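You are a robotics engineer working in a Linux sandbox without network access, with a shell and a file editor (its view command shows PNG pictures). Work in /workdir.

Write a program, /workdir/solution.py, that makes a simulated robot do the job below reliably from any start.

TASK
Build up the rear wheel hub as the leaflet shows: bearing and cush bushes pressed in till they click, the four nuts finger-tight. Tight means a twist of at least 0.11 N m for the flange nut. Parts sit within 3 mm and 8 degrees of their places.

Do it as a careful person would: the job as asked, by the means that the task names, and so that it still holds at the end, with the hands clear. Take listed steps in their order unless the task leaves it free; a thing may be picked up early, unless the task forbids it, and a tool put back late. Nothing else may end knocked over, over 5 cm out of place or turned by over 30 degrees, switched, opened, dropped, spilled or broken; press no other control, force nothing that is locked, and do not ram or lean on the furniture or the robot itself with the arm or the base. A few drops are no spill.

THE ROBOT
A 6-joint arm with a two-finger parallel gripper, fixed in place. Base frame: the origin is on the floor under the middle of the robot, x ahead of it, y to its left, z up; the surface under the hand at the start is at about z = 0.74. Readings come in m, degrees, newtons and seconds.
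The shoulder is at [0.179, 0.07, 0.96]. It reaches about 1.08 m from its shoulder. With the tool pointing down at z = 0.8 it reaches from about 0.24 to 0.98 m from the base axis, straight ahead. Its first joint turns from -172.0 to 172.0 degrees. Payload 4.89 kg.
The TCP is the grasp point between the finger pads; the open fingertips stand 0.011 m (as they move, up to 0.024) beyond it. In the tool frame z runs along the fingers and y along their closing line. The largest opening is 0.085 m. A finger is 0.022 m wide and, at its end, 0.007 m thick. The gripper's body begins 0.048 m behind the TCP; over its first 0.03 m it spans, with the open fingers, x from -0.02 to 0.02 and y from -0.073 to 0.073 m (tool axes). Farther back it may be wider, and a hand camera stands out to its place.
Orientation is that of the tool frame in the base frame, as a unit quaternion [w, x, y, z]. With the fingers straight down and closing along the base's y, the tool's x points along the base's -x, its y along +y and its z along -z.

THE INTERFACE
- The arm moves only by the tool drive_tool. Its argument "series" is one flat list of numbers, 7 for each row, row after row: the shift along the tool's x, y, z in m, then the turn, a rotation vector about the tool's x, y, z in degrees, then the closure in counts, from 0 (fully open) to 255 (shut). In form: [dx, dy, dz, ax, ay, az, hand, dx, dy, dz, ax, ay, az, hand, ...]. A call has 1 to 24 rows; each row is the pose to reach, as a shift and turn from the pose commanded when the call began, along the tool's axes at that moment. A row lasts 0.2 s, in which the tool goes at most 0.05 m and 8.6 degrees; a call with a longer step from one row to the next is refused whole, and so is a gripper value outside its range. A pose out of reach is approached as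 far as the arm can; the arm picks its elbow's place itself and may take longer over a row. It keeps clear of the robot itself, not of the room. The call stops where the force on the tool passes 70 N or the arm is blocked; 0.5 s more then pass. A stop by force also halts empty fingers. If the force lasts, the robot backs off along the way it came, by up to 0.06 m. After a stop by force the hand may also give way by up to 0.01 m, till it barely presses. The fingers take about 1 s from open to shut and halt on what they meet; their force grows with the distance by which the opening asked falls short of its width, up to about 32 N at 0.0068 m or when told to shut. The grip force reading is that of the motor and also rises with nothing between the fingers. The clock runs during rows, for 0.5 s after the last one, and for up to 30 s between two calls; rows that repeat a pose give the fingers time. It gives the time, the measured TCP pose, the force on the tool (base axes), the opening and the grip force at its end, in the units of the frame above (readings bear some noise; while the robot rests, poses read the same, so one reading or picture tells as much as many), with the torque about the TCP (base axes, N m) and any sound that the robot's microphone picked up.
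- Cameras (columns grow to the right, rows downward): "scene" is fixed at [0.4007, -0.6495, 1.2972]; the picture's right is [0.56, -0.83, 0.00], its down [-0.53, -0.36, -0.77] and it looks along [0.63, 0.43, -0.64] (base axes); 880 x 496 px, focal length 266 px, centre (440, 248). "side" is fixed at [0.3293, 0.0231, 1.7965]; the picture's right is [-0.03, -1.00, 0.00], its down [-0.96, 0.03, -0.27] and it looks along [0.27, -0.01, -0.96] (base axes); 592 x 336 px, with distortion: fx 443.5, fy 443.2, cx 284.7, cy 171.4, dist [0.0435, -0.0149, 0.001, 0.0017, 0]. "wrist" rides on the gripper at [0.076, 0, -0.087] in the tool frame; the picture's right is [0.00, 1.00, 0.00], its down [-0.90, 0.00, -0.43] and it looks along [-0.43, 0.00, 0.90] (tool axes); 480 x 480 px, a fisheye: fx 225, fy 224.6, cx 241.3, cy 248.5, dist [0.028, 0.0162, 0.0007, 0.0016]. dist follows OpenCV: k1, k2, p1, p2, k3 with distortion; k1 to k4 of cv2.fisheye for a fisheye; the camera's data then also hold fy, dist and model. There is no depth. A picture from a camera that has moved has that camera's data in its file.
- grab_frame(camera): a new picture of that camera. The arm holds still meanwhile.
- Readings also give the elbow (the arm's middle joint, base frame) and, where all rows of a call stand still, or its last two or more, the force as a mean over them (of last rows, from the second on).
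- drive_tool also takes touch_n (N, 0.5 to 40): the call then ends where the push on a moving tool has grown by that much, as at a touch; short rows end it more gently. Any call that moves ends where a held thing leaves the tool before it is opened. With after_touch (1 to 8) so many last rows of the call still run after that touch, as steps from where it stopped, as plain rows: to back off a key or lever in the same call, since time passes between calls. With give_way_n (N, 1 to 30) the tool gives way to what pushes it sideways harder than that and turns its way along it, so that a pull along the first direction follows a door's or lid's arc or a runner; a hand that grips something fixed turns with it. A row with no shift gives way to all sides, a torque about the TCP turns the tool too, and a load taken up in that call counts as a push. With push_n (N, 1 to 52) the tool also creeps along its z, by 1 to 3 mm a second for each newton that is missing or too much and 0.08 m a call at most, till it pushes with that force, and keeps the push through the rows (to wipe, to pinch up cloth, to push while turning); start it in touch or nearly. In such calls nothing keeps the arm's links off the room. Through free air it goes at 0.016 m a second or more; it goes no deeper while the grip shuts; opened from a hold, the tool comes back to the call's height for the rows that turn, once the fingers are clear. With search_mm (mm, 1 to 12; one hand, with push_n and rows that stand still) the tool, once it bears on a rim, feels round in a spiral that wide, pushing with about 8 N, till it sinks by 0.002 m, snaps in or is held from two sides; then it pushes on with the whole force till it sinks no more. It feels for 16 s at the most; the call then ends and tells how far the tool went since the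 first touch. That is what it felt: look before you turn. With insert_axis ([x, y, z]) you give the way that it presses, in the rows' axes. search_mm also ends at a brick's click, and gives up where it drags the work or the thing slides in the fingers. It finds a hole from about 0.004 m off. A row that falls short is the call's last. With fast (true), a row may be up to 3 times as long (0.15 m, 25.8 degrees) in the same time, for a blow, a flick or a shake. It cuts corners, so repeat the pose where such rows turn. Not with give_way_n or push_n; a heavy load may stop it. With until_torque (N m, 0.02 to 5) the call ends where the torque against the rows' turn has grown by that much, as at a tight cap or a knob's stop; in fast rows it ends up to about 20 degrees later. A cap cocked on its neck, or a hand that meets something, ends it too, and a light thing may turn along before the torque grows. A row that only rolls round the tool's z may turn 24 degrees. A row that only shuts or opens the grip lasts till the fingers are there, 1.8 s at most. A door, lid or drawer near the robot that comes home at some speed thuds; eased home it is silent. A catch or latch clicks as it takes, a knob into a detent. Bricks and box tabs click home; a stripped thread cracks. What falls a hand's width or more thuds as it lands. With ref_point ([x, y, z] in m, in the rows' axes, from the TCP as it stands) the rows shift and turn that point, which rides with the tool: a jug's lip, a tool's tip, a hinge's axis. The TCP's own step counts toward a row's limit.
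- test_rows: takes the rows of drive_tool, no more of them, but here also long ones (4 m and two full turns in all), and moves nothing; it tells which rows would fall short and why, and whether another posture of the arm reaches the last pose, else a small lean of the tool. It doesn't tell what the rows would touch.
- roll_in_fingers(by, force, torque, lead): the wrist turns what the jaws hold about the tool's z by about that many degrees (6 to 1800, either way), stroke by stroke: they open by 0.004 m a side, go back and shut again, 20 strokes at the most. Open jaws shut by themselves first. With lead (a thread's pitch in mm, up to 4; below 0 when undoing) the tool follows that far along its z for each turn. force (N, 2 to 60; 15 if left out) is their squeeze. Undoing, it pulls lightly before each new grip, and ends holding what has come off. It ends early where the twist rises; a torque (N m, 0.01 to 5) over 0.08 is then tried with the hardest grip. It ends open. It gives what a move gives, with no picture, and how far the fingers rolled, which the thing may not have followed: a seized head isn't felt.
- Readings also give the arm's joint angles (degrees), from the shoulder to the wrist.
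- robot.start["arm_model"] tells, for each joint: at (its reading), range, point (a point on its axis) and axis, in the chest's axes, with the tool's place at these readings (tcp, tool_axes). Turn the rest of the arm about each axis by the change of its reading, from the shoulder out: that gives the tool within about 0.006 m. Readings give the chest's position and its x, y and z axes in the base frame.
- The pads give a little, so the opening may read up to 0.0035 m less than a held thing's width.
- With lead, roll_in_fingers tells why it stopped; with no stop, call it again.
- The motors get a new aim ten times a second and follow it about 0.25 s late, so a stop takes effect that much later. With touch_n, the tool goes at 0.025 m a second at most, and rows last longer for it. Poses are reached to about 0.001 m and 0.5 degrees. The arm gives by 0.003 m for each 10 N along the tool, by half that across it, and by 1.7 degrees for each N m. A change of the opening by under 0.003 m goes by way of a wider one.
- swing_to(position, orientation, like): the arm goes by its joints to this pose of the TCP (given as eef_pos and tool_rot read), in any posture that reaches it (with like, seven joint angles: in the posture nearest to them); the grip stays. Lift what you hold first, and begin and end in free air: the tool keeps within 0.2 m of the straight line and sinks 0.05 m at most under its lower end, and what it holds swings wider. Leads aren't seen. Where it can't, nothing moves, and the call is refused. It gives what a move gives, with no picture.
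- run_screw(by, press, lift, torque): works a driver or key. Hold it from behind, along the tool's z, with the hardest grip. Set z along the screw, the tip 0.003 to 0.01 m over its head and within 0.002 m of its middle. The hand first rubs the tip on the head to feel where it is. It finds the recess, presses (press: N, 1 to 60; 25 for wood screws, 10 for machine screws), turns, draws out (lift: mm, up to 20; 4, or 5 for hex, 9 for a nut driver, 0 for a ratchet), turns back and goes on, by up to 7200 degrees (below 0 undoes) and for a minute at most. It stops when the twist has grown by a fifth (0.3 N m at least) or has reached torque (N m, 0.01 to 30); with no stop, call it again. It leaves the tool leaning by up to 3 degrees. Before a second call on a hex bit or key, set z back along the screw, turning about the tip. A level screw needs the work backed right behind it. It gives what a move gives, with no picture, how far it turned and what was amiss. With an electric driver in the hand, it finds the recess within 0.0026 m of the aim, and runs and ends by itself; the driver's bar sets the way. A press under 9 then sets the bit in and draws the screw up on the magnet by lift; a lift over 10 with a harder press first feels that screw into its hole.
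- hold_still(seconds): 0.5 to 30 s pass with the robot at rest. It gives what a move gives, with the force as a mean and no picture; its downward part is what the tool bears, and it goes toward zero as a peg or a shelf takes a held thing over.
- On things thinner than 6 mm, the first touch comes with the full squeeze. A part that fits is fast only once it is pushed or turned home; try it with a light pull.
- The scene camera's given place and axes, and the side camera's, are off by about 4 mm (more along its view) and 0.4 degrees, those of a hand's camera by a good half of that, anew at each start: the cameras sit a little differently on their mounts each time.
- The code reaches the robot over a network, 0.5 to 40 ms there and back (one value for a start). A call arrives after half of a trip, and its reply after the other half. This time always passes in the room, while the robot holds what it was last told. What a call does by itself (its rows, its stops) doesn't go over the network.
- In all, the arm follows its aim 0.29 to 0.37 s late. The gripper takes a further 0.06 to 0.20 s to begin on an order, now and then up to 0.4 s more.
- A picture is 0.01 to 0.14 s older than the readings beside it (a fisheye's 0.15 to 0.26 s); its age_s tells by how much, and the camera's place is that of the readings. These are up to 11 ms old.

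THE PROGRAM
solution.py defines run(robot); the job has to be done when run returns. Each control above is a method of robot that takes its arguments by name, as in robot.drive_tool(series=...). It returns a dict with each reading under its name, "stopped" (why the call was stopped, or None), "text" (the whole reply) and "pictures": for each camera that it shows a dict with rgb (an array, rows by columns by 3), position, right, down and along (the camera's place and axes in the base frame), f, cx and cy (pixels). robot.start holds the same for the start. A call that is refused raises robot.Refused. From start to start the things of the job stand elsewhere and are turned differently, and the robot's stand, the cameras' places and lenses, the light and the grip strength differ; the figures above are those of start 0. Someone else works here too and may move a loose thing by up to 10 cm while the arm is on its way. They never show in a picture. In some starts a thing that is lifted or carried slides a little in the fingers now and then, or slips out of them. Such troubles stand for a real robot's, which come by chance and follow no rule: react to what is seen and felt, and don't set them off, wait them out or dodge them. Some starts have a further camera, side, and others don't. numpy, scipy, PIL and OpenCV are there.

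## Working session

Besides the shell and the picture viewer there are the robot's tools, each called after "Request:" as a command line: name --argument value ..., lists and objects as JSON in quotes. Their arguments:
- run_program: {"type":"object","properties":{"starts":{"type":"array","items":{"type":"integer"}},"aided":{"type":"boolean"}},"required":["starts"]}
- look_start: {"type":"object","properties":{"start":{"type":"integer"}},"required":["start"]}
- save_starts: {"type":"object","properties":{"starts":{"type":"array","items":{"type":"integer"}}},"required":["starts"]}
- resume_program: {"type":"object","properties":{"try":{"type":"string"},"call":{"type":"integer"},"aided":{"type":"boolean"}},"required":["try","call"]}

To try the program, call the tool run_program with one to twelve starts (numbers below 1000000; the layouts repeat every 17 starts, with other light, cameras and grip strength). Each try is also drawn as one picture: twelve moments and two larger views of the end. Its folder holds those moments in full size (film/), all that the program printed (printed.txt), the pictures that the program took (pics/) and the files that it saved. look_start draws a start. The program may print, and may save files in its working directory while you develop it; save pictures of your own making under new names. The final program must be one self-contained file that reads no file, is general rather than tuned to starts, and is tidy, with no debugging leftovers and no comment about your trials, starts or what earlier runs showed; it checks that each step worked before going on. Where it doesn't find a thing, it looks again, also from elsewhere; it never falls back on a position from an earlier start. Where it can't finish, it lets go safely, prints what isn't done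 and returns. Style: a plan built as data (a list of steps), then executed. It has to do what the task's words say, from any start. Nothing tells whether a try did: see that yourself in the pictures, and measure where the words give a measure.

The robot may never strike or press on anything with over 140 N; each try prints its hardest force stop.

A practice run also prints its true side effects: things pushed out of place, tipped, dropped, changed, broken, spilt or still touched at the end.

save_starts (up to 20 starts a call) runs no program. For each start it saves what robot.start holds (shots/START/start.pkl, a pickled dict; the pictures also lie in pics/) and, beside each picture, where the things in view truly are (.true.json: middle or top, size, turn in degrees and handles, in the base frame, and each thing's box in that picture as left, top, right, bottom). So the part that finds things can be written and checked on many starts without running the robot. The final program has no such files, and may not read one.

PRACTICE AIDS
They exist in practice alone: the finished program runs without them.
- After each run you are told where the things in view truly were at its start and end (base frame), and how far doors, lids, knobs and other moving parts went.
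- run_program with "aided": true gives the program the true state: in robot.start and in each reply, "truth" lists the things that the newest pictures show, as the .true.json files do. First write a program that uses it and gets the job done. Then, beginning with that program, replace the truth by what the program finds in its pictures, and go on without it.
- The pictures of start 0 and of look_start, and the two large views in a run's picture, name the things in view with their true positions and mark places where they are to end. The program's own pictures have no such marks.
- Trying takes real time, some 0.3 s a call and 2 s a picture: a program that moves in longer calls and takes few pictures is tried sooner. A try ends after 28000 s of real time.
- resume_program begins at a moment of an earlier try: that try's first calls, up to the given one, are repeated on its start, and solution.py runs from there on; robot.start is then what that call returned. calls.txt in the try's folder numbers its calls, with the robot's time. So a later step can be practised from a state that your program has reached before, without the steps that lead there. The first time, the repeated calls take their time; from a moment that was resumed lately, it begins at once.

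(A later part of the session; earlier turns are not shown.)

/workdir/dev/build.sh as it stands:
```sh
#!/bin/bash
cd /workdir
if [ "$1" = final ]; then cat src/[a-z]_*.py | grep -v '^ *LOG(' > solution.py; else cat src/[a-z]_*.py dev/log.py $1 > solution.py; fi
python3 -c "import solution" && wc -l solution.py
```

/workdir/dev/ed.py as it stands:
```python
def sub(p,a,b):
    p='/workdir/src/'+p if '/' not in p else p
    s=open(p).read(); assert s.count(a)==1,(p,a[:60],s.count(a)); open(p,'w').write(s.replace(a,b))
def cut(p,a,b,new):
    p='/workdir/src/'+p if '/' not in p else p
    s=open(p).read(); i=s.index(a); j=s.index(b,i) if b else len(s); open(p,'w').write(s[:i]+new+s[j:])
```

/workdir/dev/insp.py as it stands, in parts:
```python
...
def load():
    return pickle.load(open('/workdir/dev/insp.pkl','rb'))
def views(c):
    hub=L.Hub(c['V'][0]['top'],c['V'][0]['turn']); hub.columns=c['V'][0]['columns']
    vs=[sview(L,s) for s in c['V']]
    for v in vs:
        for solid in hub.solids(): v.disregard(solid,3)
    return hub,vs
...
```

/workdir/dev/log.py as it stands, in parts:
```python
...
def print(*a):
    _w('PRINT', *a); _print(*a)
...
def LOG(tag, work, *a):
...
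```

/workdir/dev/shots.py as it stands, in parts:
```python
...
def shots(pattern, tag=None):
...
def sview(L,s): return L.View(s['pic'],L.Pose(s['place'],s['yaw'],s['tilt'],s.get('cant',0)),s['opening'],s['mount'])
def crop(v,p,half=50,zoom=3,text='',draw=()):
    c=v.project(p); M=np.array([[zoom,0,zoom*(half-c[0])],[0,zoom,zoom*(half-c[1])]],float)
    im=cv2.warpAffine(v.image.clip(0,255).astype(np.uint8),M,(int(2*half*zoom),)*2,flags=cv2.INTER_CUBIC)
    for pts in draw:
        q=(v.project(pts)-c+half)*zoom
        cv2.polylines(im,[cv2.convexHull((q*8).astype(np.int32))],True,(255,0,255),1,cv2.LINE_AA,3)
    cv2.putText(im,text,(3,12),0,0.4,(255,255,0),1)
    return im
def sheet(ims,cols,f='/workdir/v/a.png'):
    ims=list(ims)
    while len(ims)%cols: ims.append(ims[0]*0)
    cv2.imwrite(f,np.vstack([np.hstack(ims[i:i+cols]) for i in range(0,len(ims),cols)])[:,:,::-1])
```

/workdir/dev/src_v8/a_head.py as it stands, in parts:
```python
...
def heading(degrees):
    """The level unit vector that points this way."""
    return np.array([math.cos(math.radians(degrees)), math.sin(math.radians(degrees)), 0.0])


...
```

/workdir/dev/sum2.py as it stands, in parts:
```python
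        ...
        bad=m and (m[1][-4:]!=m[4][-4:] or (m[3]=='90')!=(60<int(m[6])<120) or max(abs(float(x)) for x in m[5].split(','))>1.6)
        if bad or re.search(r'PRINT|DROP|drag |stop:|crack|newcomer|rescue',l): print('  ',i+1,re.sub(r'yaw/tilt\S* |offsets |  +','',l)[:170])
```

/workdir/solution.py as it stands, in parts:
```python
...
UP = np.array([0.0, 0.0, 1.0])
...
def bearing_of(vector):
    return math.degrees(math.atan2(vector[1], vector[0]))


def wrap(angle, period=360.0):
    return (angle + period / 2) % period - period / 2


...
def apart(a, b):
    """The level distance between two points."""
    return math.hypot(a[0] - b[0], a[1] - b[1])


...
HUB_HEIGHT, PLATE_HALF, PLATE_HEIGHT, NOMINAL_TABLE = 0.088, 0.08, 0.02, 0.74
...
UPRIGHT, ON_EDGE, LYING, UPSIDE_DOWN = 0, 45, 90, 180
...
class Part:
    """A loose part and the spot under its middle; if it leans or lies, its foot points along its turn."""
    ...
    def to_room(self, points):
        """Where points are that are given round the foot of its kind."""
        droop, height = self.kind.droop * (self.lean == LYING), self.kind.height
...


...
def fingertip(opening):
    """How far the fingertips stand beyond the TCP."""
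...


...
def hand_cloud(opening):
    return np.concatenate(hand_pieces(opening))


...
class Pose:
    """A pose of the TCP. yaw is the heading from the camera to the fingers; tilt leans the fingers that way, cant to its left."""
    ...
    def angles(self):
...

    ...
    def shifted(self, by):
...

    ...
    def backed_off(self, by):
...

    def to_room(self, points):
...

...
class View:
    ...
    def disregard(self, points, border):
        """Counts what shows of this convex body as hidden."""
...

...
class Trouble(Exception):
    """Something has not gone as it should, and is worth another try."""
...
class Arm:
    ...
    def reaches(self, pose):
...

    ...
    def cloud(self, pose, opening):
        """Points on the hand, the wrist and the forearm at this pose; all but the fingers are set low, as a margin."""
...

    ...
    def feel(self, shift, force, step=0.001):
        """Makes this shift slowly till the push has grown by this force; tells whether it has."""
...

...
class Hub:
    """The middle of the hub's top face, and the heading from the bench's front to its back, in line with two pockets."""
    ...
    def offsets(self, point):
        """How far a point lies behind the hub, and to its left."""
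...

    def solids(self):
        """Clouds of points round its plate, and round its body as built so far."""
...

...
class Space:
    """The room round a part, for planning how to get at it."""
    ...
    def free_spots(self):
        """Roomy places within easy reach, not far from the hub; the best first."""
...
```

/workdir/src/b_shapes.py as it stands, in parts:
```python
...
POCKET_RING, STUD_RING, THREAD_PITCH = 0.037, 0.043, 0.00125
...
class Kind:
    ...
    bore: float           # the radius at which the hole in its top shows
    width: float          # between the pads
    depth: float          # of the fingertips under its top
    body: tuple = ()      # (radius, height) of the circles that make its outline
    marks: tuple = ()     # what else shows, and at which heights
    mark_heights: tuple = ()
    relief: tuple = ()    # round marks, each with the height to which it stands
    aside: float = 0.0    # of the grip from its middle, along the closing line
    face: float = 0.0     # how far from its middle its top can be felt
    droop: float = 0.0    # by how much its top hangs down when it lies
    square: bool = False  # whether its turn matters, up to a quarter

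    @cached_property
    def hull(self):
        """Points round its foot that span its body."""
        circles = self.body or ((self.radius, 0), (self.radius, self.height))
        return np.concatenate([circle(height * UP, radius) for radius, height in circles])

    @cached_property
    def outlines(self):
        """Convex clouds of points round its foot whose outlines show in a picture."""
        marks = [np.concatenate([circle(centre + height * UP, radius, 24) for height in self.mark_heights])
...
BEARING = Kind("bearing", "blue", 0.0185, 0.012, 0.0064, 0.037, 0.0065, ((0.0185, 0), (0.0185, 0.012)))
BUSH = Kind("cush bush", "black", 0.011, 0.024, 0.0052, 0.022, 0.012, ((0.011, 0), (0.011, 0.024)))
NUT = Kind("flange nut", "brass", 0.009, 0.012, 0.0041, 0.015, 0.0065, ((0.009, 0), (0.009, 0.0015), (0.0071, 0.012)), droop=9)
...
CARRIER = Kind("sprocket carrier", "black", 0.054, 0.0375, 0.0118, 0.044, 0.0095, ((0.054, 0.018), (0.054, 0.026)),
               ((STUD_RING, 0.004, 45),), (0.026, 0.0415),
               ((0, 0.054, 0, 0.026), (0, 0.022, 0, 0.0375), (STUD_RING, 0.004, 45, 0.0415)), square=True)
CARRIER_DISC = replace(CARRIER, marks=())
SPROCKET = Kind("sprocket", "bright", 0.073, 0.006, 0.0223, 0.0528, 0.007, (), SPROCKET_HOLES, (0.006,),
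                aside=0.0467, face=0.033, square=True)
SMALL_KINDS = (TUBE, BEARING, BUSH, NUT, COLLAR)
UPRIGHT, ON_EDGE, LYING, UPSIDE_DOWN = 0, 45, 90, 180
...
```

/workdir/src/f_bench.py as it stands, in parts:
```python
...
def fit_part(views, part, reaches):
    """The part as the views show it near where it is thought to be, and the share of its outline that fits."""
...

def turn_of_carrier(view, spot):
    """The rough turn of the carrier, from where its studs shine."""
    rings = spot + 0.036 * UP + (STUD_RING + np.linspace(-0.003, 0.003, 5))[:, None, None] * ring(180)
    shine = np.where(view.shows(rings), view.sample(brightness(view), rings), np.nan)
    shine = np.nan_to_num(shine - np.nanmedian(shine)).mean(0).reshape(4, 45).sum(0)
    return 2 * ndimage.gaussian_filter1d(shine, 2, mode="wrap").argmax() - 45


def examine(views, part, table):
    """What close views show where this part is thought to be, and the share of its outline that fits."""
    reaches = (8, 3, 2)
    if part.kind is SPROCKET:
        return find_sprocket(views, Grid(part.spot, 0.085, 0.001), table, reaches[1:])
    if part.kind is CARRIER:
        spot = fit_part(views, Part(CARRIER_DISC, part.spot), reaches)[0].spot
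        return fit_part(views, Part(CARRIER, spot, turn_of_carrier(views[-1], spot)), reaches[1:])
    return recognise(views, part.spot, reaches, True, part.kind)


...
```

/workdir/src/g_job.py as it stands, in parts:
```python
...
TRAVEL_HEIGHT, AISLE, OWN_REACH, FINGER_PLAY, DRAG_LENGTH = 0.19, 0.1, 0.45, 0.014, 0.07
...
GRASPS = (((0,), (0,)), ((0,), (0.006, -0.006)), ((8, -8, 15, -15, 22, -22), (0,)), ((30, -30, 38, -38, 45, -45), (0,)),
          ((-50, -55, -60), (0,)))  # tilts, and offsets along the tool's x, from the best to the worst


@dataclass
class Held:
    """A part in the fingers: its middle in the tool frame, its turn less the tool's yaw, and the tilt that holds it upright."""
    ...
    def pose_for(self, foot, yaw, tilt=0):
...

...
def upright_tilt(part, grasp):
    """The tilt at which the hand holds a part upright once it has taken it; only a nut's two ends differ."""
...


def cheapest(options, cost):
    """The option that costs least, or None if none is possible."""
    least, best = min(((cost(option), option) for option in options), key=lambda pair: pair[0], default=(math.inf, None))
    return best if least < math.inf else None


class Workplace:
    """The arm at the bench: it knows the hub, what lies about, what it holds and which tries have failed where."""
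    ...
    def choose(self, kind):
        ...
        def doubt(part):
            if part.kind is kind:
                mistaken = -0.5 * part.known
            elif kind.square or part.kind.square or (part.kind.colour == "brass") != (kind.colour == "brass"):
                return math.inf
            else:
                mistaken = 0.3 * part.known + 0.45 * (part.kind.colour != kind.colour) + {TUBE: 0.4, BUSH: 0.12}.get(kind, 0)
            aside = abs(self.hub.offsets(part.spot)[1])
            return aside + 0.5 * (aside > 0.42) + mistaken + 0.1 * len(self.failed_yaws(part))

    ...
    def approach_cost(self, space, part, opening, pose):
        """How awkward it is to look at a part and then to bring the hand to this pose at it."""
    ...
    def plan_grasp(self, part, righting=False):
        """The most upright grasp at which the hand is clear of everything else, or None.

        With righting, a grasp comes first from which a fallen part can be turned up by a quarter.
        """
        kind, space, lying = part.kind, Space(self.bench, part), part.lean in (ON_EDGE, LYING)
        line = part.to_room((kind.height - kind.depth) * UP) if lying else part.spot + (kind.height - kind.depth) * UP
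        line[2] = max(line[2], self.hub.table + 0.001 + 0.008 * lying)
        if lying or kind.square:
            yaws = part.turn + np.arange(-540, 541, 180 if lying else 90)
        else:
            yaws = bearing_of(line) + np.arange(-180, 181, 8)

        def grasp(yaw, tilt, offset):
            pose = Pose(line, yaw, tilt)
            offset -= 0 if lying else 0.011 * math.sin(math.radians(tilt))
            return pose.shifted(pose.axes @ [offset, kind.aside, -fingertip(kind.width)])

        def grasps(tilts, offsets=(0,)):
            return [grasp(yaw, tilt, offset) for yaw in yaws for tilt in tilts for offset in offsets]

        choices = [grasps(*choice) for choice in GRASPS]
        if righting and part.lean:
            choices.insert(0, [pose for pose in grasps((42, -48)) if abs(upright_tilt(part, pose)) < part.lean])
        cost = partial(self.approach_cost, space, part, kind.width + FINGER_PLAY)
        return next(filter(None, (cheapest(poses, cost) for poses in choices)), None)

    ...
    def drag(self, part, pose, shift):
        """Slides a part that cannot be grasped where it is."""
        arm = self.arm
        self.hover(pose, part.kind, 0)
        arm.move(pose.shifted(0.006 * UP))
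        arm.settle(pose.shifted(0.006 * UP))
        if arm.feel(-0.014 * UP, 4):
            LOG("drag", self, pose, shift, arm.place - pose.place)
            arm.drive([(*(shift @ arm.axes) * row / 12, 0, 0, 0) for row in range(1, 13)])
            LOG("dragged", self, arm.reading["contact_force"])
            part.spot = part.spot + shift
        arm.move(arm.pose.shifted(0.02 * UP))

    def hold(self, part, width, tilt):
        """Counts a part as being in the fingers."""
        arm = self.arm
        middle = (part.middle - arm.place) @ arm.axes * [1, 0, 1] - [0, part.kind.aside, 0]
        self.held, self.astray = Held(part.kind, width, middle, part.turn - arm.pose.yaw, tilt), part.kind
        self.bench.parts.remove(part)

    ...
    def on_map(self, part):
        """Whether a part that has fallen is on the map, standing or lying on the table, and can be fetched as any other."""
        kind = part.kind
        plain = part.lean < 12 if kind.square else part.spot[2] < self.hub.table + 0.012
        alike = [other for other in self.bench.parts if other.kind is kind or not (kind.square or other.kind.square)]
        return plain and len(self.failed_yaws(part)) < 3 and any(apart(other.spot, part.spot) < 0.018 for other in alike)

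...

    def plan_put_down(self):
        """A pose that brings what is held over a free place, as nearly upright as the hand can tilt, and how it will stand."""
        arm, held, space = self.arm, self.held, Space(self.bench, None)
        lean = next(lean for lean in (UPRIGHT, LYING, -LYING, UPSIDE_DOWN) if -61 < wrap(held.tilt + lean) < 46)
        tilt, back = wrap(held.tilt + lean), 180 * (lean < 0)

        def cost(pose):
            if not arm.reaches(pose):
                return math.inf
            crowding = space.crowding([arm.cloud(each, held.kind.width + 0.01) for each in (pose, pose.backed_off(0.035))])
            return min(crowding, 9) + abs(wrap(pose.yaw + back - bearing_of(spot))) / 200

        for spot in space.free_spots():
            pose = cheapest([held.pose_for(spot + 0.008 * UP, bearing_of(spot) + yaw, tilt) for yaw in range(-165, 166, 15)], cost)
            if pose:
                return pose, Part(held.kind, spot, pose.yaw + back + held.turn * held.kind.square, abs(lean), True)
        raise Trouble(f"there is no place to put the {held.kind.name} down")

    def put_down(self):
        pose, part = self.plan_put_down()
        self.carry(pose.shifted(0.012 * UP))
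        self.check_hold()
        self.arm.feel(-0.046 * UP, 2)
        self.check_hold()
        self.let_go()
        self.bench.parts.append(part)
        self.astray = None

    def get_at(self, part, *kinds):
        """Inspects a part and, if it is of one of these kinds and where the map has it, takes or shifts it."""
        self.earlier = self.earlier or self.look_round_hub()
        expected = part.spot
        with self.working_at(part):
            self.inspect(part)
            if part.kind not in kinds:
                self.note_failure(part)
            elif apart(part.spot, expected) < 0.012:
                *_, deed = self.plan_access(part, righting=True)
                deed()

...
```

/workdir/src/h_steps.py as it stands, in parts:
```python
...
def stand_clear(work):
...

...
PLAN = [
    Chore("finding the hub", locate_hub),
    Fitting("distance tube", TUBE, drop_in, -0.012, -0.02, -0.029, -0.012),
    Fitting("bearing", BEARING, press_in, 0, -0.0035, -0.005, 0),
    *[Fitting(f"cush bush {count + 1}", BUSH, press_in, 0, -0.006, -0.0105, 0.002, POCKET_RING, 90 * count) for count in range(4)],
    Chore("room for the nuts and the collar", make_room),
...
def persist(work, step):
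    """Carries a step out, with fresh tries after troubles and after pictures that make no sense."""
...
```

```bash
cd /workdir; cat dev/shots.py; python3 - <<'E'
import sys; sys.path[:0]=['dev','.']
from shots import *
from PIL import Image
S=shots('060_start169','trouble'); print(len(S),[round(s['clock']) for s in S])
W=Image.new('RGB',(1440,480))
for k,s in enumerate([S[4],S[6],S[-1]]): W.paste(Image.fromarray(s['pic']['rgb']),(480*k,0))
W.save('v/a.png')
E
```

```text
import pickle, glob, cv2, numpy as np, math
def shots(pattern, tag=None):
    out=[]
    for f in sorted(glob.glob(f'/workdir/runs/{pattern}/shots.pkl')):
        with open(f,'rb') as h:
            while True:
                try: s=pickle.load(h)
                except EOFError: break
                s['run']=f.split('/')[-2]
                if tag is None or s['tag']==tag: out.append(s)
    return out
def sview(L,s): return L.View(s['pic'],L.Pose(s['place'],s['yaw'],s['tilt'],s.get('cant',0)),s['opening'],s['mount'])
def crop(v,p,half=50,zoom=3,text='',draw=()):
    c=v.project(p); M=np.array([[zoom,0,zoom*(half-c[0])],[0,zoom,zoom*(half-c[1])]],float)
    im=cv2.warpAffine(v.image.clip(0,255).astype(np.uint8),M,(int(2*half*zoom),)*2,flags=cv2.INTER_CUBIC)
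    for pts in draw:
        q=(v.project(pts)-c+half)*zoom
        cv2.polylines(im,[cv2.convexHull((q*8).astype(np.int32))],True,(255,0,255),1,cv2.LINE_AA,3)
    cv2.putText(im,text,(3,12),0,0.4,(255,255,0),1)
    return im
def sheet(ims,cols,f='/workdir/v/a.png'):
    ims=list(ims)
    while len(ims)%cols: ims.append(ims[0]*0)
    cv2.imwrite(f,np.vstack([np.hstack(ims[i:i+cols]) for i in range(0,len(ims),cols)])[:,:,::-1])
17 [271, 730, 1261, 1439, 1518, 1595, 1672, 1750, 1827, 1904, 1981, 2059, 2136, 2213, 2249, 2359, 2448]
```

View /workdir/v/a.png

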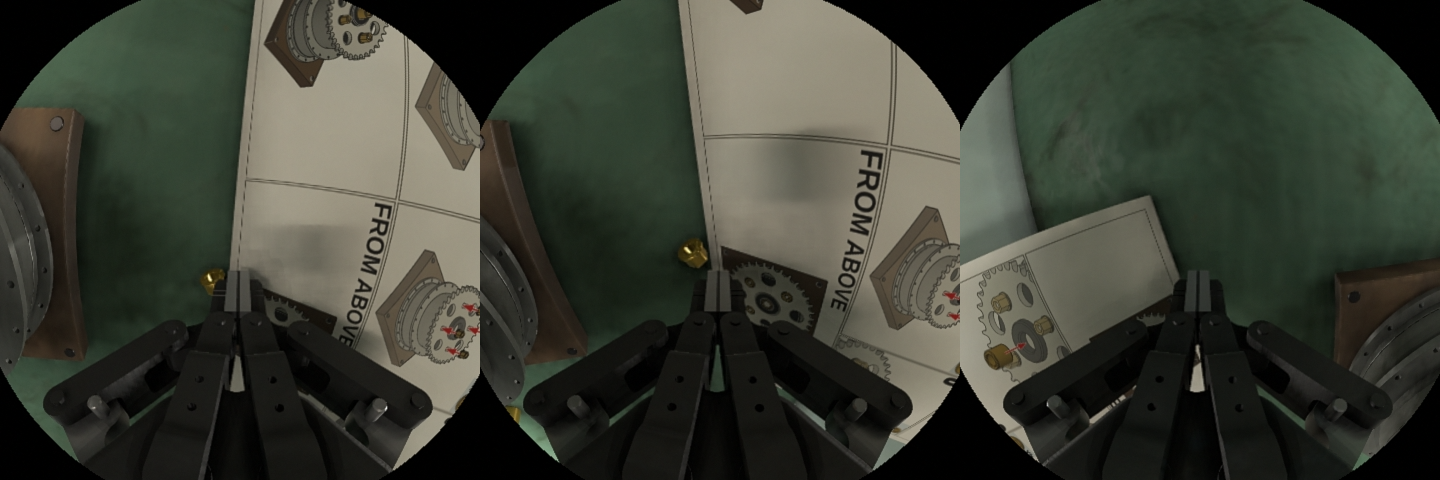

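```bash
cd /workdir; sed -n 738,744p runs/060_start169/calls.txt | cut -c1-260; sed -n 273,275p runs/060_start169/log.txt | sed 's/  */ /g'| cut -c1-300; cat > dev/t42.py <<'E'
import sys; sys.path[:0]=['dev','.']
from shots import *
import solution as L
S=shots('060_start169','trouble')
for s in S[4:]:
    p=L.Pose(s['place'],s['yaw'],s['tilt'],s['cant']); hub=L.Hub(s['top'],s['turn'])
    T=[t for t in s['truth'] if t['name']=='flange nut' and t['centre'][2]<0.8]
    pts=p.to_room(L.hand_cloud(0)); low=pts[pts[:,2]<pts[:,2].min()+0.0005].mean(0)
    print(p.angles.round(), np.round(np.array(hub.offsets(low))*1000), round((low[2]-hub.table)*1000), T and np.round(np.array(hub.offsets(np.array(T[0]['centre'])))*1000), T and T[0]['yaw'])
E
python3 dev/t42.py
```

```text
738 1511.5 s drive_tool
739 1512.7 s drive_tool
740 1513.6 s swing_to
741 1517.0 s drive_tool
742 1518.1 s drive_tool
743 1518.1 s grab_frame
744 1519.4 s drive_tool
 2444 #1099 drag Pose(place=array([0.6188, 0.5543, 0.7826]), yaw=117.37598361325402, tilt=-5.969705315207624, cant=-21.21337398259577) [ 0.035 -0.0606 0. ] [ 0.0002 0.0002 -0.0048]
 2447 #1100 dragged [0.1, 0.8, 0.0]
PRINT flange nut 4: the fallen flange nut has only been shifted
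[-33.  -6.  21.] [175. -20.] 30 [173. -20.] -108.0
[-47.   4.  22.] [174. -20.] 31 [173. -20.] -108.0
[-48.   4.  22.] [174. -19.] 31 [173. -20.] -108.0
[-63.   6.  21.] [174. -18.] 29 [173. -19.] -108.0
[-48.   4.  22.] [174. -19.] 30 [173. -19.] -108.0
[-48.   4.  22.] [174. -19.] 31 [173. -19.] -108.0
[-48.   4.  22.] [175. -18.] 31 [173. -19.] -107.0
[-48.   4.  22.] [173. -20.] 30 [173. -19.] -107.0
[-48.   4.  22.] [173. -19.] 31 [173. -19.] -107.0
[-48.   4.  22.] [174. -19.] 30 [172. -20.] -107.0
[-44.   0.  -0.] [101. -83.] 256 [172. -20.] -107.0
[117.  -6. -21.] [173. -19.] 31 [171. -19.] -107.0
[117.  -6. -21.] [156. -86.] 31 [163. -26.] -168.0
```

```bash
cd /workdir; sed -n 62,185p runs/060_start174/log.txt | grep -v "sprocket 0\|survey\|While free\|support 0\.[0-3]\|stop:" | sed 's/  */ /g; s/cush bush/B/g; s/yaw\/tilt//' | cut -c1-135
```

```text
 newcomer B [15.0, -33.9] 97.2 lean 88 support 2.63 | true B [0.8, -0.6, -1.9] 90
 642 #317 rescue /cant [-72. 0. 0.] opening 0.032 short [-0.1, 0.2, -5.9]
 711 #341 inspect 2 B -> B 0.84  -137 0 0 at [ 0.3139 -0.4173] turn 127.56 90 | true B [-0.1, 0.7] 38.0 90
 722 #346 took B opening 0.0213 foot [-0.2, -0.0, 24.6] -90.0 off [0.1, 0.4, 0.6]  -52.44 0
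 742 #355 inspect 2 B -> B 0.96  -53 0 0 at [ 0.314 -0.4188] turn 126.56 90 | true B [-1.0, 0.2] 37.0 90
 749 #359 took B opening 0.0212 foot [-0.1, 0.0, 24.0] -90.0 off [-0.1, -0.0, 0.0]  -53.44 0
 768 #368 inspect 2 B -> B 0.88  -53 0 0 at [ 0.317 -0.4177] turn 126.66 90 | true B [-1.0, 0.3] 37.0 90
 776 #372 took B opening 0.0209 foot [0.2, 0.0, 24.0] -90.0 off [-0.3, -0.3, 0.0]  -53.34 0
 795 #381 inspect 2 B -> B 0.94  -53 0 0 at [ 0.3143 -0.4161] turn 126.68 90 | true B [-0.7, 0.9] 37.0 90
 802 #385 took B opening 0.0189 foot [-0.1, -0.0, 26.8] -90.0 off [0.6, 0.6, 2.8]  -53.32 0
 DROP B offsets [-194.5, 48.9] height 61.5
PRINT B 4: the arm was stopped: stopped in row 2: the held thing left the tool; the commanded pose is now the measured one
 803 #386 trouble clicks 4 [('bush', [0.338, -0.4, 0.751], 90)]
 newcomer B [-188.5, 75.9] 10.7 lean 84 support 2.93 | true B [-0.6, -0.0, -0.3] 90
 880 #417 inspect 2 B -> B 0.94  -51 0 0 at [ 0.3371 -0.3993] turn 125.74 90 | true B [-0.9, 0.7] -144.0 90
 887 #421 took B opening 0.0204 foot [0.3, -0.0, 24.5] -90.0 off [0.2, -0.1, 0.5]  -54.26 0
 906 #430 inspect 2 B -> B 0.86  -233 0 0 at [ 0.3153 -0.4174] turn 126.67 90 | true B [0.3, -0.4] 37.0 90
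 914 #434 took B opening 0.0207 foot [0.1, 0.0, 24.4] -90.0 off [0.2, 0.3, 0.4]  -233.33 0
 939 #444 inspect 2 B -> B 0.9  -233 0 0 at [ 0.3169 -0.4147] turn 127.26 90 | true B [-0.1, 0.3] -143.0 90
 946 #448 took B opening 0.0213 foot [-0.4, 0.0, 24.2] -90.0 off [0.8, -0.1, 0.2]  -232.74 0
 971 #458 inspect 2 B -> B 0.86  -233 0 0 at [ 0.3192 -0.414 ] turn 125.98 90 | true B [0.2, 0.0] 37.0 90
 978 #462 took B opening 0.0202 foot [0.4, 0.0, 25.8] -90.0 off [0.1, 0.6, 1.8]  -234.02 0
 1004 #472 inspect 2 B -> B 0.87  -233 0 0 at [ 0.3208 -0.413 ] turn 126.49 90 | true B [-0.2, -0.0] -143.0 90
 1011 #476 took B opening 0.021 foot [0.4, -0.0, 24.1] -90.0 off [-0.3, 0.3, 0.1]  -233.51 0
 1036 #486 inspect 2 B -> B 0.85  -233 0 0 at [ 0.3207 -0.4125] turn 126.33 90 | true B [-0.3, 0.5] 37.0 90
 1044 #490 took B opening 0.0212 foot [0.1, -0.0, 24.2] -90.0 off [-0.2, 0.0, 0.2]  -233.67 0
 1069 #500 inspect 2 B -> B 0.91  -233 0 0 at [ 0.3105 -0.4216] turn 125.83 90 | true B [0.5, 0.4] -143.0 90
 1076 #504 took B opening 0.0213 foot [-0.5, 0.0, 24.3] -90.0 off [0.7, -0.1, 0.3]  -234.17 0
 1101 #514 inspect 2 B -> B 0.9  -233 0 0 at [ 0.3096 -0.4218] turn 126.94 90 | true B [-0.4, 0.2] 37.0 90
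 1108 #518 took B opening 0.0213 foot [-0.1, 0.0, 24.3] -90.0 off [0.2, 0.1, 0.3]  -233.06 0
 heard thud at 1113.2
 DROP B offsets [-192.3, 43.4] height 190.1
PRINT B 4: the arm was stopped: stopped in row 14: the held thing left the tool; the commanded pose is now the measured one
 1113 #520 trouble clicks 4 [('bush', [0.435, -0.418, 0.751], 90)]
 newcomer B [-105.9, 131.8] 10.2 lean 87 support 2.95 | true B [0.4, -0.9, -0.8] 90
 1190 #551 inspect 2 B -> B 0.6  83 0 0 at [ 0.4341 -0.4188] turn 0.0 0 | true B [-0.9, -0.8] 171.0 90
PRINT B 4: the B is not where it was seen
 1190 #551 trouble clicks 4 [('bush', [0.435, -0.418, 0.751], 90)]
 newcomer B [-105.6, 131.8] 10.9 lean 86 support 2.95 | true B [0.6, -1.1, -0.2] 90
 1271 #581 inspect 2 B -> B 0.88  -98 0 0 at [ 0.4352 -0.4184] turn 82.22 90 | true B [0.2, -0.4] 171.0 90
 1278 #585 took B opening 0.0198 foot [-0.1, -0.0, 26.2] -90.0 off [0.4, -0.1, 2.2]  -97.78 0
 1299 #594 inspect 2 B -> B 0.87  -233 0 0 at [ 0.3115 -0.421 ] turn 127.53 90 | true B [-0.5, -0.0] -143.0 90
 1307 #598 took B opening 0.0212 foot [-0.1, 0.0, 24.6] -90.0 off [0.2, 0.1, 0.6]  -232.47 0
 1332 #608 inspect 2 B -> B 0.87  -233 0 0 at [ 0.3084 -0.4215] turn 126.0 90 | true B [-0.6, 0.5] 37.0 90
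 1340 #612 took B opening 0.0211 foot [0.3, 0.0, 23.7] -90.0 off [0.4, 0.6, -0.3]  -234.0 0
 1365 #622 inspect 2 B -> B 0.86  -233 0 0 at [ 0.3154 -0.4176] turn 127.3 90 | true B [-0.6, -0.6] -143.0 90
 1373 #626 took B opening 0.0212 foot [-0.3, 0.0, 24.3] -90.0 off [0.4, 0.0, 0.3]  -232.7 0
 1398 #636 inspect 2 B -> B 0.92  -233 0 0 at [ 0.3208 -0.4137] turn 126.73 90 | true B [-0.2, 0.3] 37.0 90
 1406 #640 took B opening 0.0215 foot [0.8, -0.0, 23.8] -90.0 off [-0.6, 0.5, -0.2]  -233.27 0
 1432 #650 inspect 2 B -> B 0.82  -233 0 0 at [ 0.3149 -0.418 ] turn 125.99 90 | true B [-0.1, -0.0] -143.0 90
 1439 #654 took B opening 0.0214 foot [0.0, -0.0, 23.5] -90.0 off [-0.5, -0.3, -0.5]  -234.01 0
 1464 #664 inspect 2 B -> B 0.85  -233 0 0 at [ 0.3152 -0.4184] turn 126.71 90 | true B [0.2, -0.4] 37.0 90
 1472 #668 took B opening 0.0211 foot [0.0, -0.0, 24.1] -90.0 off [-0.3, -0.2, 0.1]  -233.29 0
 1497 #678 inspect 2 B -> B 0.85  -233 0 0 at [ 0.3104 -0.4217] turn 126.08 90 | true B [0.4, -0.7] -143.0 90
 1504 #682 took B opening 0.0211 foot [-0.8, 0.0, 24.3] -90.0 off [0.7, -0.4, 0.3]  -233.92 0
 1530 #692 inspect 2 B -> B 0.89  -233 0 0 at [ 0.3153 -0.4172] turn 126.94 90 | true B [0.3, -0.2] 37.0 90
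 1536 #696 took B opening 0.0212 foot [-0.1, -0.0, 23.7] -90.0 off [-0.4, -0.4, -0.3]  -233.06 0
 1562 #706 inspect 2 B -> B 0.84  -233 0 0 at [ 0.3154 -0.4172] turn 125.99 90 | true B [0.4, -0.2] -143.0 90
 1569 #710 took B opening 0.021 foot [-0.7, 0.0, 24.0] -90.0 off [0.4, -0.6, 0.0]  -234.01 0
 1594 #720 inspect 2 B -> B 0.91  -233 0 0 at [ 0.3143 -0.4174] turn 126.01 90 | true B [0.3, -0.4] 37.0 90
 1602 #724 took B opening 0.0213 foot [0.1, -0.0, 24.6] -90.0 off [-0.4, -0.2, 0.6]  -233.99 0
 1627 #734 inspect 2 B -> B 0.88  -233 0 0 at [ 0.3106 -0.4209] turn 125.63 90 | true B [-0.4, 0.1] -143.0 90
 1634 #738 took B opening 0.0211 foot [0.3, -0.0, 23.9] -90.0 off [-0.1, 0.3, -0.1]  -234.37 0
PRINT B 4: no B could be taken
 1649 #744 trouble clicks 4 [('bush', [0.32, -0.413, 0.751], 90)]
 1700 #765 inspect 2 B -> B 0.93  -232 0 0 at [ 0.3193 -0.4129] turn 126.92 90 | true B [-0.7, 0.1] 37.0 90
 1707 #769 took B opening 0.0212 foot [0.3, -0.0, 25.0] -90.0 off [-0.6, -0.2, 1.0]  -233.08 0
 heard thud at 1714.4
 DROP B offsets [-192.3, 49.7] height 189.2
PRINT B 4: the arm was stopped: stopped in row 2: the held thing left the tool; the commanded pose is now the measured one
 1714 #772 trouble clicks 4 [('bush', [0.27, -0.409, 0.751], 90)]
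 newcomer B [-237.4, 15.5] 10.2 lean 78 support 2.77 | true B [-0.8, -0.2, -0.8] 90
 1793 #802 inspect 2 B -> B 0.87  -99 0 0 at [ 0.2604 -0.4081] turn 81.84 90 | true B [-0.6, -0.1] 173.0 90
 1808 #808 took B opening 0.0212 foot [-0.6, 0.0, 23.6] -48.0 off [0.2, -0.2, -0.7]  81.84 42
 heard thud at 1814.2
 DROP B offsets [-186.0, 47.9] height 191.2
PRINT B 4: the arm was stopped: stopped in row 20: the held thing left the tool; the commanded pose is now the measured one
 1814 #810 trouble clicks 4 []
 newcomer B [-186.4, 80.8] 11.7 lean 5 support 2.84 | true B [-0.6, -0.1, -0.4] 0
 1894 #840 inspect 2 B -> B 0.86  -133 0 0 at [ 0.3425 -0.3981] turn 0.0 0 | true B [-0.5, -0.1] -169.0 0
 1901 #844 took B opening 0.0221 foot [0.3, 0.0, 24.3] 0.0 off [-0.5, -0.0, 0.3]  -133.29 0
 1907 #847 slide -0.0006 true [-0.8, -0.0, -0.0] tilt 0
 1907 #847 inhand opening 0.0221 true-thought [-0.8, -0.0, -0.0] turn 0.0 tilt 0
 1910 #849 lowered B 4 reached -1.4 off [0.6, -0.1] F [-0.6, -0.5, 0.3]
 1912 #850 lowered B 4 reached -11.1 off [0.4, -0.2] F [0.6, -0.7, -0.3]
 heard snap at 1921.0
 1922 #856 top 12 N excess 0.0 clicks 5
 1948 #866 inspect 1 sprocket carrier -> sprocket carrier 0.85  0 0 0 at [ 0.2381 -0.7312] turn -19.5 0 | true sprocket carrier [0.1, -
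 1957 #871 took sprocket carrier opening 0.044 foot [-0.5, -0.0, 31.2] 0.0 off [-0.3, 0.5, -0.0]  -19.5 0
 FORCED
 DROP sprocket carrier offsets [-1.0, 0.4] height 154.7
PRINT sprocket carrier: the arm was stopped: forced drop
 1966 #876 trouble clicks 5 []
```

```bash
cd /workdir; python3 - <<'E'
import sys; sys.path[:0]=['dev','.']
from ed import *
sub('g_job.py','if arm.feel(-0.014 * UP, 4):','if arm.feel(-0.019 * UP, 4):')
cut('g_job.py','''        kind, space, lying = part.kind, Space(self.bench, part), part.lean in (ON_EDGE, LYING)''','''        return next(filter(None, (cheapest(poses, cost) for poses in choices)), None)''',
'''        choices = [righting_grasps(part)] * righting + [grasps(part, *choice) for choice in GRASPS]
        cost = partial(self.approach_cost, Space(self.bench, part), part, part.kind.width + FINGER_PLAY)
''')
sub('g_job.py','''def cheapest(options, cost):''','''def grasps(part, tilts, offsets=(0,)):
    """Poses with these tilts and offsets at which the fingers close on a part; on a lying one they reach past its axis."""
    kind, lying = part.kind, part.lean in (ON_EDGE, LYING)
    line = part.to_room((kind.height - kind.depth) * UP) if lying else part.spot + (kind.height - kind.depth) * UP
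    line[2] = max(line[2], part.spot[2] + 0.009 if lying else part.spot[2] + 0.001 * (part.spot[2] < NOMINAL_TABLE + 0.007))
    if lying or kind.square:
        yaws = part.turn + np.arange(-540, 541, 180 if lying else 90)
    else:
        yaws = bearing_of(line) + np.arange(-180, 181, 8)

    def grasp(yaw, tilt, offset):
        pose, corner = Pose(line, yaw, tilt), 0.011 * math.sin(math.radians(tilt))
        ahead, deeper = (offset, max(0, 0.006 - abs(corner))) if lying else (offset - corner, 0)
        return pose.shifted(pose.axes @ [ahead, kind.aside, deeper - fingertip(kind.width)])

    return [grasp(yaw, tilt, offset) for yaw in yaws for tilt in tilts for offset in offsets]


def righting_grasps(part):
    """Grasps from which a fallen part can be turned up by a quarter."""
    return [pose for pose in grasps(part, (42, -48)) if abs(upright_tilt(part, pose)) < part.lean] if part.lean else []


def cheapest(options, cost):''')
sub('g_job.py','''def grasps(part, tilts, offsets=(0,)):''','''def grasps(part, table, tilts, offsets=(0,)):''')
sub('g_job.py','''max(line[2], part.spot[2] + 0.009 if lying else part.spot[2] + 0.001 * (part.spot[2] < NOMINAL_TABLE + 0.007))''','''max(line[2], table + 0.001 + 0.008 * lying)''')
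sub('g_job.py','def righting_grasps(part):','def righting_grasps(part, table):')
sub('g_job.py','in grasps(part, (42, -48))','in grasps(part, table, (42, -48))')
sub('g_job.py','[righting_grasps(part)] * righting + [grasps(part, *choice) for choice in GRASPS]','[righting_grasps(part, self.hub.table)] * righting + [grasps(part, self.hub.table, *choice) for choice in GRASPS]')
sub('g_job.py','''        """The most upright grasp at which the hand is clear of everything else, or None.

        With righting, a grasp comes first from which a fallen part can be turned up by a quarter.
        """''','''        """The most upright grasp at which the hand is clear of everything else, or None; with righting, a righting one first."""''')
cut('g_job.py','    def plan_put_down(self):','    def put_down(self):','''    def plan_put_down(self):
        """A pose that brings what is held over a free place, as nearly upright as the hand can tilt, and how it will stand.

        What will not stand upright yet goes to a new place, turned so that it can be righted there.
        """
        arm, held, kind, space = self.arm, self.held, self.held.kind, Space(self.bench, None)
        lean = next(lean for lean in (UPRIGHT, LYING, -LYING, UPSIDE_DOWN) if -61 < wrap(held.tilt + lean) < 46)
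        tilt, back = wrap(held.tilt + lean), 180 * (lean < 0)

        def option(spot, yaw):
            part = Part(kind, spot, yaw + back + held.turn * kind.square, abs(lean), True)
            return held.pose_for(spot + 0.008 * UP, yaw, tilt), part

        def cost(option):
            pose, part = option
            if not arm.reaches(pose):
                return math.inf
            crowding = space.crowding([arm.cloud(each, held.width + 0.01) for each in (pose, pose.backed_off(0.035))])
            righting = [self.approach_cost(space, part, kind.width + FINGER_PLAY, grasp) for grasp in righting_grasps(part, space.table)]
            awkward = min(righting + [12]) + 4 * (apart(part.spot, arm.place) < 0.04) if lean else 0
            return min(crowding, 20) + awkward + abs(wrap(pose.yaw + back - bearing_of(part.spot))) / 200

        options = []
        for spot in space.free_spots():
            options += filter(None, [cheapest([option(spot, bearing_of(spot) + yaw) for yaw in range(-165, 166, 15)], cost)])
            if options and cost(options[-1]) < 6:
                break
        if not options:
            raise Trouble(f"there is no place to put the {kind.name} down")
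        return cheapest(options, cost)

''')
E
dev/build.sh; python3 - <<'E'
import sys; sys.path[:0]=['dev','.']
from shots import *
import solution as L
S=[s for s in shots('060_start175','inspect') if s['kind']=='sprocket carrier']
print(len(S))
sheet([crop(sview(L,s),s['foot']+0.025*L.UP,100,2.2) for s in S[:4]],4)
E
```

```text
1798 solution.py
4
```

View /workdir/v/a.png

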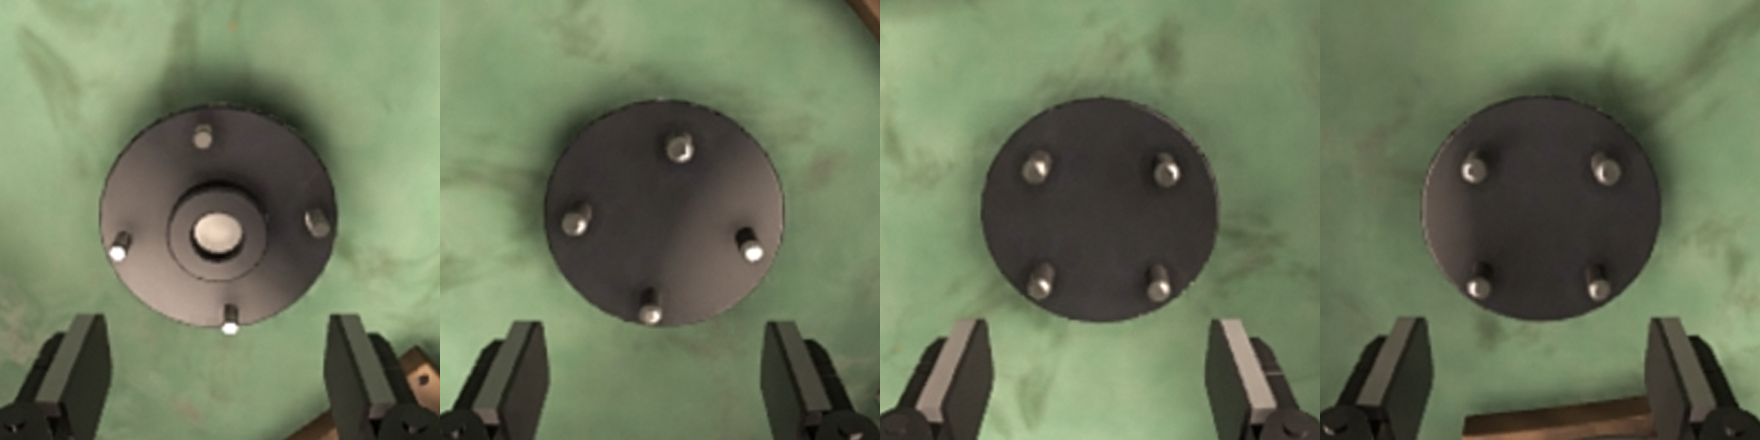

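```bash
cd /workdir; python3 - <<'E'
import sys; sys.path[:0]=['dev','.']
from ed import *
sub('b_shapes.py','''CARRIER_DISC = replace(CARRIER, marks=())
''','''CARRIER_DISC = replace(CARRIER, marks=())
UPTURNED_CARRIER = replace(CARRIER, height=0.0415, width=0.062, depth=0.015, body=((0.054, 0.0155), (0.054, 0.0235)),
                           marks=((POCKET_RING, 0.0049, 45),), mark_heights=(0.0235, 0.04))
''')
sub('f_bench.py','''def turn_of_carrier(view, spot):
    """The rough turn of the carrier, from where its studs shine."""
    rings = spot + 0.036 * UP + (STUD_RING + np.linspace''','''def turn_of_carrier(view, spot, kind):
    """The rough turn of the carrier, from where its studs or its pins shine."""
    rings = spot + 0.036 * UP + (kind.marks[0][0] + np.linspace''')
sub('f_bench.py','''        return fit_part(views, Part(CARRIER, spot, turn_of_carrier(views[-1], spot)), reaches[1:])
''','''        upright, upturned = (fit_part(views, Part(kind, spot, turn_of_carrier(views[-1], spot, kind)), reaches[1:])
                             for kind in (CARRIER, UPTURNED_CARRIER))
        return upturned if upturned[1] > upright[1] + 0.08 else upright
''')
E
dev/build.sh; cat > dev/t43.py <<'E'
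import sys; sys.path[:0]=['dev','.']
from shots import *
import solution as L
R=[]
for run in ('04*','05*','060*'):
  for f in sorted(glob.glob('runs/'+run+'/shots.pkl')):
    for s in shots(f.split('/')[1],'inspect'):
        if s['kind']!='sprocket carrier': continue
        T=[t for t in s['truth'] if t['name']=='sprocket carrier']
        v=sview(L,s); hub=L.Hub(s['top'],s['turn'])
        for solid in hub.solids(): v.disregard(solid,3)
        spot=L.fit_part([v],L.Part(L.CARRIER_DISC,s['foot']),(8,3,2))[0].spot
        a,b=(L.fit_part([v],L.Part(k,spot,L.turn_of_carrier(v,spot,k)),(3,2)) for k in (L.CARRIER,L.UPTURNED_CARRIER))
        tilt=T[0]['tilt'] if T else -1
        R.append((b[1]-a[1],a[1],b[1],tilt,s['run'],T and np.round(1000*(b[0].spot-T[0]['centre']),1)[:2],b[0].turn,T and T[0]['yaw']))
R.sort(key=lambda r:-r[0]); print(len(R))
for r in R[:9]: print(np.round(r[:3],2),*r[3:])
print(np.percentile([r[0] for r in R],(10,50,90)))
E
python3 dev/t43.py
```

```text
1802 solution.py
90
[0.41 0.48 0.89] 180 060_start175 [-0.2 -0.4] 35.28394750485285 -100.0
[0.31 0.56 0.86] 180 060_start175 [ 0.3 -0.8] 35.15794910944436 -100.0
[0.28 0.56 0.83] 180 060_start175 [ 0.1 -0.2] 35.37423856778072 -100.0
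[-0.13  0.57  0.44] 0 048_start121 [0.2 0.2] -20.522258940427697 -69.0
[-0.15  0.83  0.68] 0 048_start119 [ 0.4 -0.1] -37.23100005160756 142.0
[-0.15  0.78  0.63] -1 051_start138 [] 20.149878242979756 []
[-0.15  0.83  0.68] 0 051_start124 [-0.2 -0.3] -38.46759510449357 -39.0
[-0.16  0.71  0.56] 0 060_start170 [-0.4  0.8] -38.72064747342449 142.0
[-0.16  0.73  0.57] 0 060_start168 [-0.1 -1.4] -39.78924988194757 -40.0
[-0.3516 -0.2566 -0.1621]
```

```bash
cd /workdir; python3 - <<'E'
import sys; sys.path[:0]=['dev','.']
from ed import *
sub('b_shapes.py','''width=0.062, depth=0.015, body=((0.054, 0.0155), (0.054, 0.0235)),
                           marks=((POCKET_RING, 0.0049, 45),), mark_heights=(0.0235, 0.04))
''','''width=0.062, depth=0.013, body=((0.054, 0.0155), (0.054, 0.0235)),
                           marks=((POCKET_RING, 0.0049, 45),), mark_heights=(0.0235, 0.04), nearer=0.026)
CARRIER_ON_RIM = replace(CARRIER, height=2 * CARRIER.radius)
''')
sub('b_shapes.py','''    face: float = 0.0 ''','''    nearer: float = 0.0   # the same across that line, toward the hand's side
    face: float = 0.0 ''')
sub('b_shapes.py','''    @cached_property
    def hull(self):''','''    def same_as(self, other):
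        """Whether the two are one kind of part, whichever way up."""
        return self.name == other.name

    @cached_property
    def hull(self):''')
sub('f_bench.py','    if part.kind is CARRIER:\n','    if part.kind.same_as(CARRIER):\n')
sub('g_job.py','''        pose, corner = Pose(line, yaw, tilt), 0.011''','''        pose, corner = Pose(line - math.copysign(kind.nearer, tilt) * heading(yaw), yaw, tilt), 0.011''')
sub('g_job.py','''    """Grasps from which a fallen part can be turned up by a quarter."""
''','''    """Grasps from which a fallen part can be turned up by a quarter, or the upturned carrier by a little more."""
    if part.kind is UPTURNED_CARRIER:
        return grasps(part, table, OVERTURN)
''')
sub('g_job.py','''from the best to the worst
''','''from the best to the worst
OVERTURN = {45: -60, -60: 45}         # the tilts at which the upturned carrier is taken, and let go
''')
sub('g_job.py','''            if part.kind is kind:
                mistaken''','''            if part.kind.same_as(kind):
                mistaken''')
sub('g_job.py','if other.kind is kind or not','if other.kind.same_as(kind) or not')
sub('g_job.py','if part.kind not in kinds:','if not any(map(part.kind.same_as, kinds)):')
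sub('g_job.py','''        self.held, self.astray = Held(part.kind, width, middle, part.turn - arm.pose.yaw, tilt), part.kind
''','''        self.held = Held(part.kind, width, middle, part.turn - arm.pose.yaw, tilt)
        self.astray = CARRIER if part.kind.same_as(CARRIER) else part.kind
''')
sub('g_job.py','< 0.04) if lean else 0','< 0.04) if righting else 0')
sub('g_job.py','''    def put_down(self):
''','''    def put_down(self):
        """Sets what is held on the open table; the upturned carrier goes on its rim, leaning so that it tips onto its pins."""
        if self.held.kind is UPTURNED_CARRIER and self.held.tilt in OVERTURN:
            self.held, self.in_doubt = replace(self.held, kind=CARRIER_ON_RIM, tilt=OVERTURN[self.held.tilt]), True
''')
E
cat dev/x10.py; grep -n "" runs/060_start175/calls.txt | sed -n '296,312p' | cut -c1-60; sed -n 92,99p runs/060_start175/log.txt | cut -c1-150; grep -m1 survey runs/060_start175/log.txt | cut -c1-80
```

```text
def run(robot):
    robot.start.setdefault('arm_model', {'point': [[0.06, 0, 0]]})
    work = Workplace(robot); arm = work.arm
    work.hub = hub = Hub(np.array([0.8098, 0.0303, 0.828]), -0.04)
    arm.clicks, work.catches = 5, 6
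    reseat_bushes(work)
    print('clicks', arm.clicks)
296:296 508.0 s drive_tool
297:297 511.0 s drive_tool
298:298 514.0 s drive_tool
299:299 515.0 s drive_tool
300:300 516.1 s drive_tool
301:301 525.1 s drive_tool
302:302 526.2 s drive_tool
303:303 526.2 s grab_frame
304:304 530.9 s drive_tool
305:305 530.9 s grab_frame
306:306 533.0 s drive_tool
307:307 533.9 s swing_to
308:308 535.5 s drive_tool
309:309 537.0 s drive_tool
310:310 538.0 s drive_tool
311:311 541.8 s drive_tool
312:312 545.0 s drive_tool
  580 #329 took sprocket carrier opening 0.044 foot [0.4, -0.0, 31.5] 0.0 off [0.5, -0.0, 0.3] yaw/tilt -37.91 0
      FORCED
      DROP sprocket carrier offsets [0.4, -0.3] height 155.8
PRINT sprocket carrier: the arm was stopped: forced drop
  588 #334 trouble clicks 5 [('rier', [0.419, -0.601, 0.761], 180)]
PRINT While freeing the hand: the sprocket carrier has slipped out of the fingers
       sprocket 0.84
  626 #360 survey hub [ 0.5584 -0.446   0.828 ] -45.18 rier cket  nut  nut  nut llar ring ring llar_  nut
   68 #46 survey hub [ 0.5584 -0.446   0.828 ] -45.18 rier cket bush  nut bush l
```

Request:
save_starts --starts '[175]'

```text
shots/175: start.pkl, pics/000_scene.true.json, pics/000_wrist.true.json, pics/000_side.true.json
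```

```bash
cd /workdir; python3 - <<'E'
import sys,pickle; sys.path[:0]=['dev','.']
from shots import *
s=shots('060_start175','trouble')[-1]
st=pickle.load(open('shots/175/start.pkl','rb'))
open('dev/x11.py','w').write(f'''
MODE = 0
def run(robot):
    robot.start.setdefault('arm_model', {{'point': [{list(map(float,st['arm_model']['point'][0]))}]}})
    work = Workplace(robot); arm = work.arm
    work.hub = hub = Hub(np.array({s['top'].tolist()}), {float(s['turn'])})
    arm.mount = np.array({s['mount'].tolist()})
    hub.columns += [(hub.top + 0.002 * UP, 0.05)]
    arm.clicks, work.catches = 5, 5
    LOG('begin', work)
    if MODE:
        del OVERTURN[MODE]
    persist(work, next(step for step in PLAN if step.name == 'sprocket carrier'))
    stand_clear(work); LOG('end', work)
''')
E
cat dev/x11.py | head -8; dev/build.sh dev/x11.py
```

```text
MODE = 0
def run(robot):
    robot.start.setdefault('arm_model', {'point': [[0.06, 0.0, 0.0]]})
    work = Workplace(robot); arm = work.arm
    work.hub = hub = Hub(np.array([0.5583719153879226, -0.44602535628249856, 0.8279666691169264]), -45.18313276607453)
    arm.mount = np.array([0.0029332503220817134, 0.0012913059002881808, -0.0018359537642200045, -0.0007119255195179341, -0.0029666087483861876, 0.005189941407869273])
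    hub.columns += [(hub.top + 0.002 * UP, 0.05)]
1829 solution.py
```

Request:
resume_program --try "060_start175" --call 336 --aided true

```text
start 175: the program ran to its end; ended at 1777 s after 467 calls; force stops 0; side effects: none; picture: runs/062_start175/film.png
truly, at the start (base frame, m): distance tube middle [0.523, -0.625, 0.762], turned -41.0 degrees; sprocket carrier middle [0.363, -0.562, 0.761], turned -38.0 degrees; bright drive sprocket middle [0.723, -0.327, 0.757], turned -132.0 degrees; axle collar middle [0.189, -0.639, 0.75], turned -82.0 degrees; wheel bearing middle [0.376, -0.708, 0.746], turned 55.0 degrees; cush bush middle [0.41, -0.379, 0.752], turned -94.0 degrees; cush bush middle [0.581, -0.283, 0.752], turned 121.0 degrees; cush bush middle [0.324, -0.295, 0.752], turned 110.0 degrees; cush bush middle [0.284, -0.637, 0.752], turned -81.0 degrees; flange nut middle [0.698, -0.492, 0.746], turned 126.0 degrees; flange nut middle [0.461, -0.315, 0.746], turned 37.0 degrees; flange nut middle [0.453, -0.504, 0.746], turned 46.0 degrees; flange nut middle [0.449, -0.417, 0.746], turned -40.0 degrees; red-ringed bright gear middle [0.117, -0.746, 0.748], turned -135.0 degrees; yellow-ringed dark gear middle [0.06, -0.803, 0.748], turned -135.0 degrees; blue-ringed bright gear middle [0.237, -0.753, 0.748], turned -135.0 degrees
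truly, at the end (base frame, m): distance tube middle [0.559, -0.445, 0.793], turned -105.0 degrees; sprocket carrier middle [0.559, -0.446, 0.833], turned 45.0 degrees; bright drive sprocket middle [0.723, -0.327, 0.757], turned -132.0 degrees; axle collar middle [0.189, -0.639, 0.75], turned -82.0 degrees; wheel bearing middle [0.559, -0.445, 0.822], turned -13.0 degrees; cush bush middle [0.585, -0.472, 0.818], turned -157.0 degrees; cush bush middle [0.532, -0.419, 0.818], turned 61.0 degrees; cush bush middle [0.585, -0.419, 0.818], turned 45.0 degrees; cush bush middle [0.532, -0.472, 0.818], turned -138.0 degrees; flange nut middle [0.698, -0.492, 0.746], turned 126.0 degrees; flange nut middle [0.461, -0.315, 0.746], turned 37.0 degrees; flange nut middle [0.543, -0.222, 0.746], turned 36.0 degrees; flange nut middle [0.356, -0.379, 0.746], turned -40.0 degrees; sprocket board middle [0.723, -0.327, 0.747], turned -132.0 degrees; hub leaflet middle [0.768, -0.641, 0.873], turned -135.0 degrees
sprocket carrier: the sprocket carrier is not where it was seen
sprocket carrier: the arm was stopped: stopped in row 18: the held thing left the tool; the commanded pose is now the measured one
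While freeing the hand: the sprocket carrier has slipped out of the fingers
sprocket carrier: the arm was stopped: stopped in row 21: the held thing left the tool; the commanded pose is now the measured one
While freeing the hand: the sprocket carrier has slipped out of the fingers
sprocket carrier: the arm was stopped: stopped in row 4: the held thing left the tool; the commanded pose is now the measured one
While freeing the hand: the sprocket carrier has slipped out of the fingers
sprocket carrier: the arm was stopped: stopped in row 17: the held thing left the tool; the commanded pose is now the measured one
While freeing the hand: the sprocket carrier has slipped out of the fingers
sprocket carrier: the arm was stopped: stopped in row 16: the held thing left the tool; the commanded pose is now the measured one
While freeing the hand: the sprocket carrier has slipped out of the fingers
sprocket carrier: the arm was stopped: stopped in row 22: the held thing left the tool; the commanded pose is now the measured one
While freeing the hand: the sprocket carrier has slipped out of the fingers
sprocket carrier: the arm was stopped: stopped in row 13: the held thing left the tool; the commanded pose is now the measured one
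While freeing the hand: the sprocket carrier has slipped out of the fingers
sprocket carrier: the arm was stopped: stopped in row 4: the held thing left the tool; the commanded pose is now the measured one
While freeing the hand: the sprocket carrier has slipped out of the fingers
sprocket carrier: the arm was stopped: stopped in row 4: the held thing left the tool; the commanded pose is now the measured one
While freeing the hand: the sprocket carrier has slipped out of the fingers
sprocket carrier: the fallen sprocket carrier could not be lifted
```

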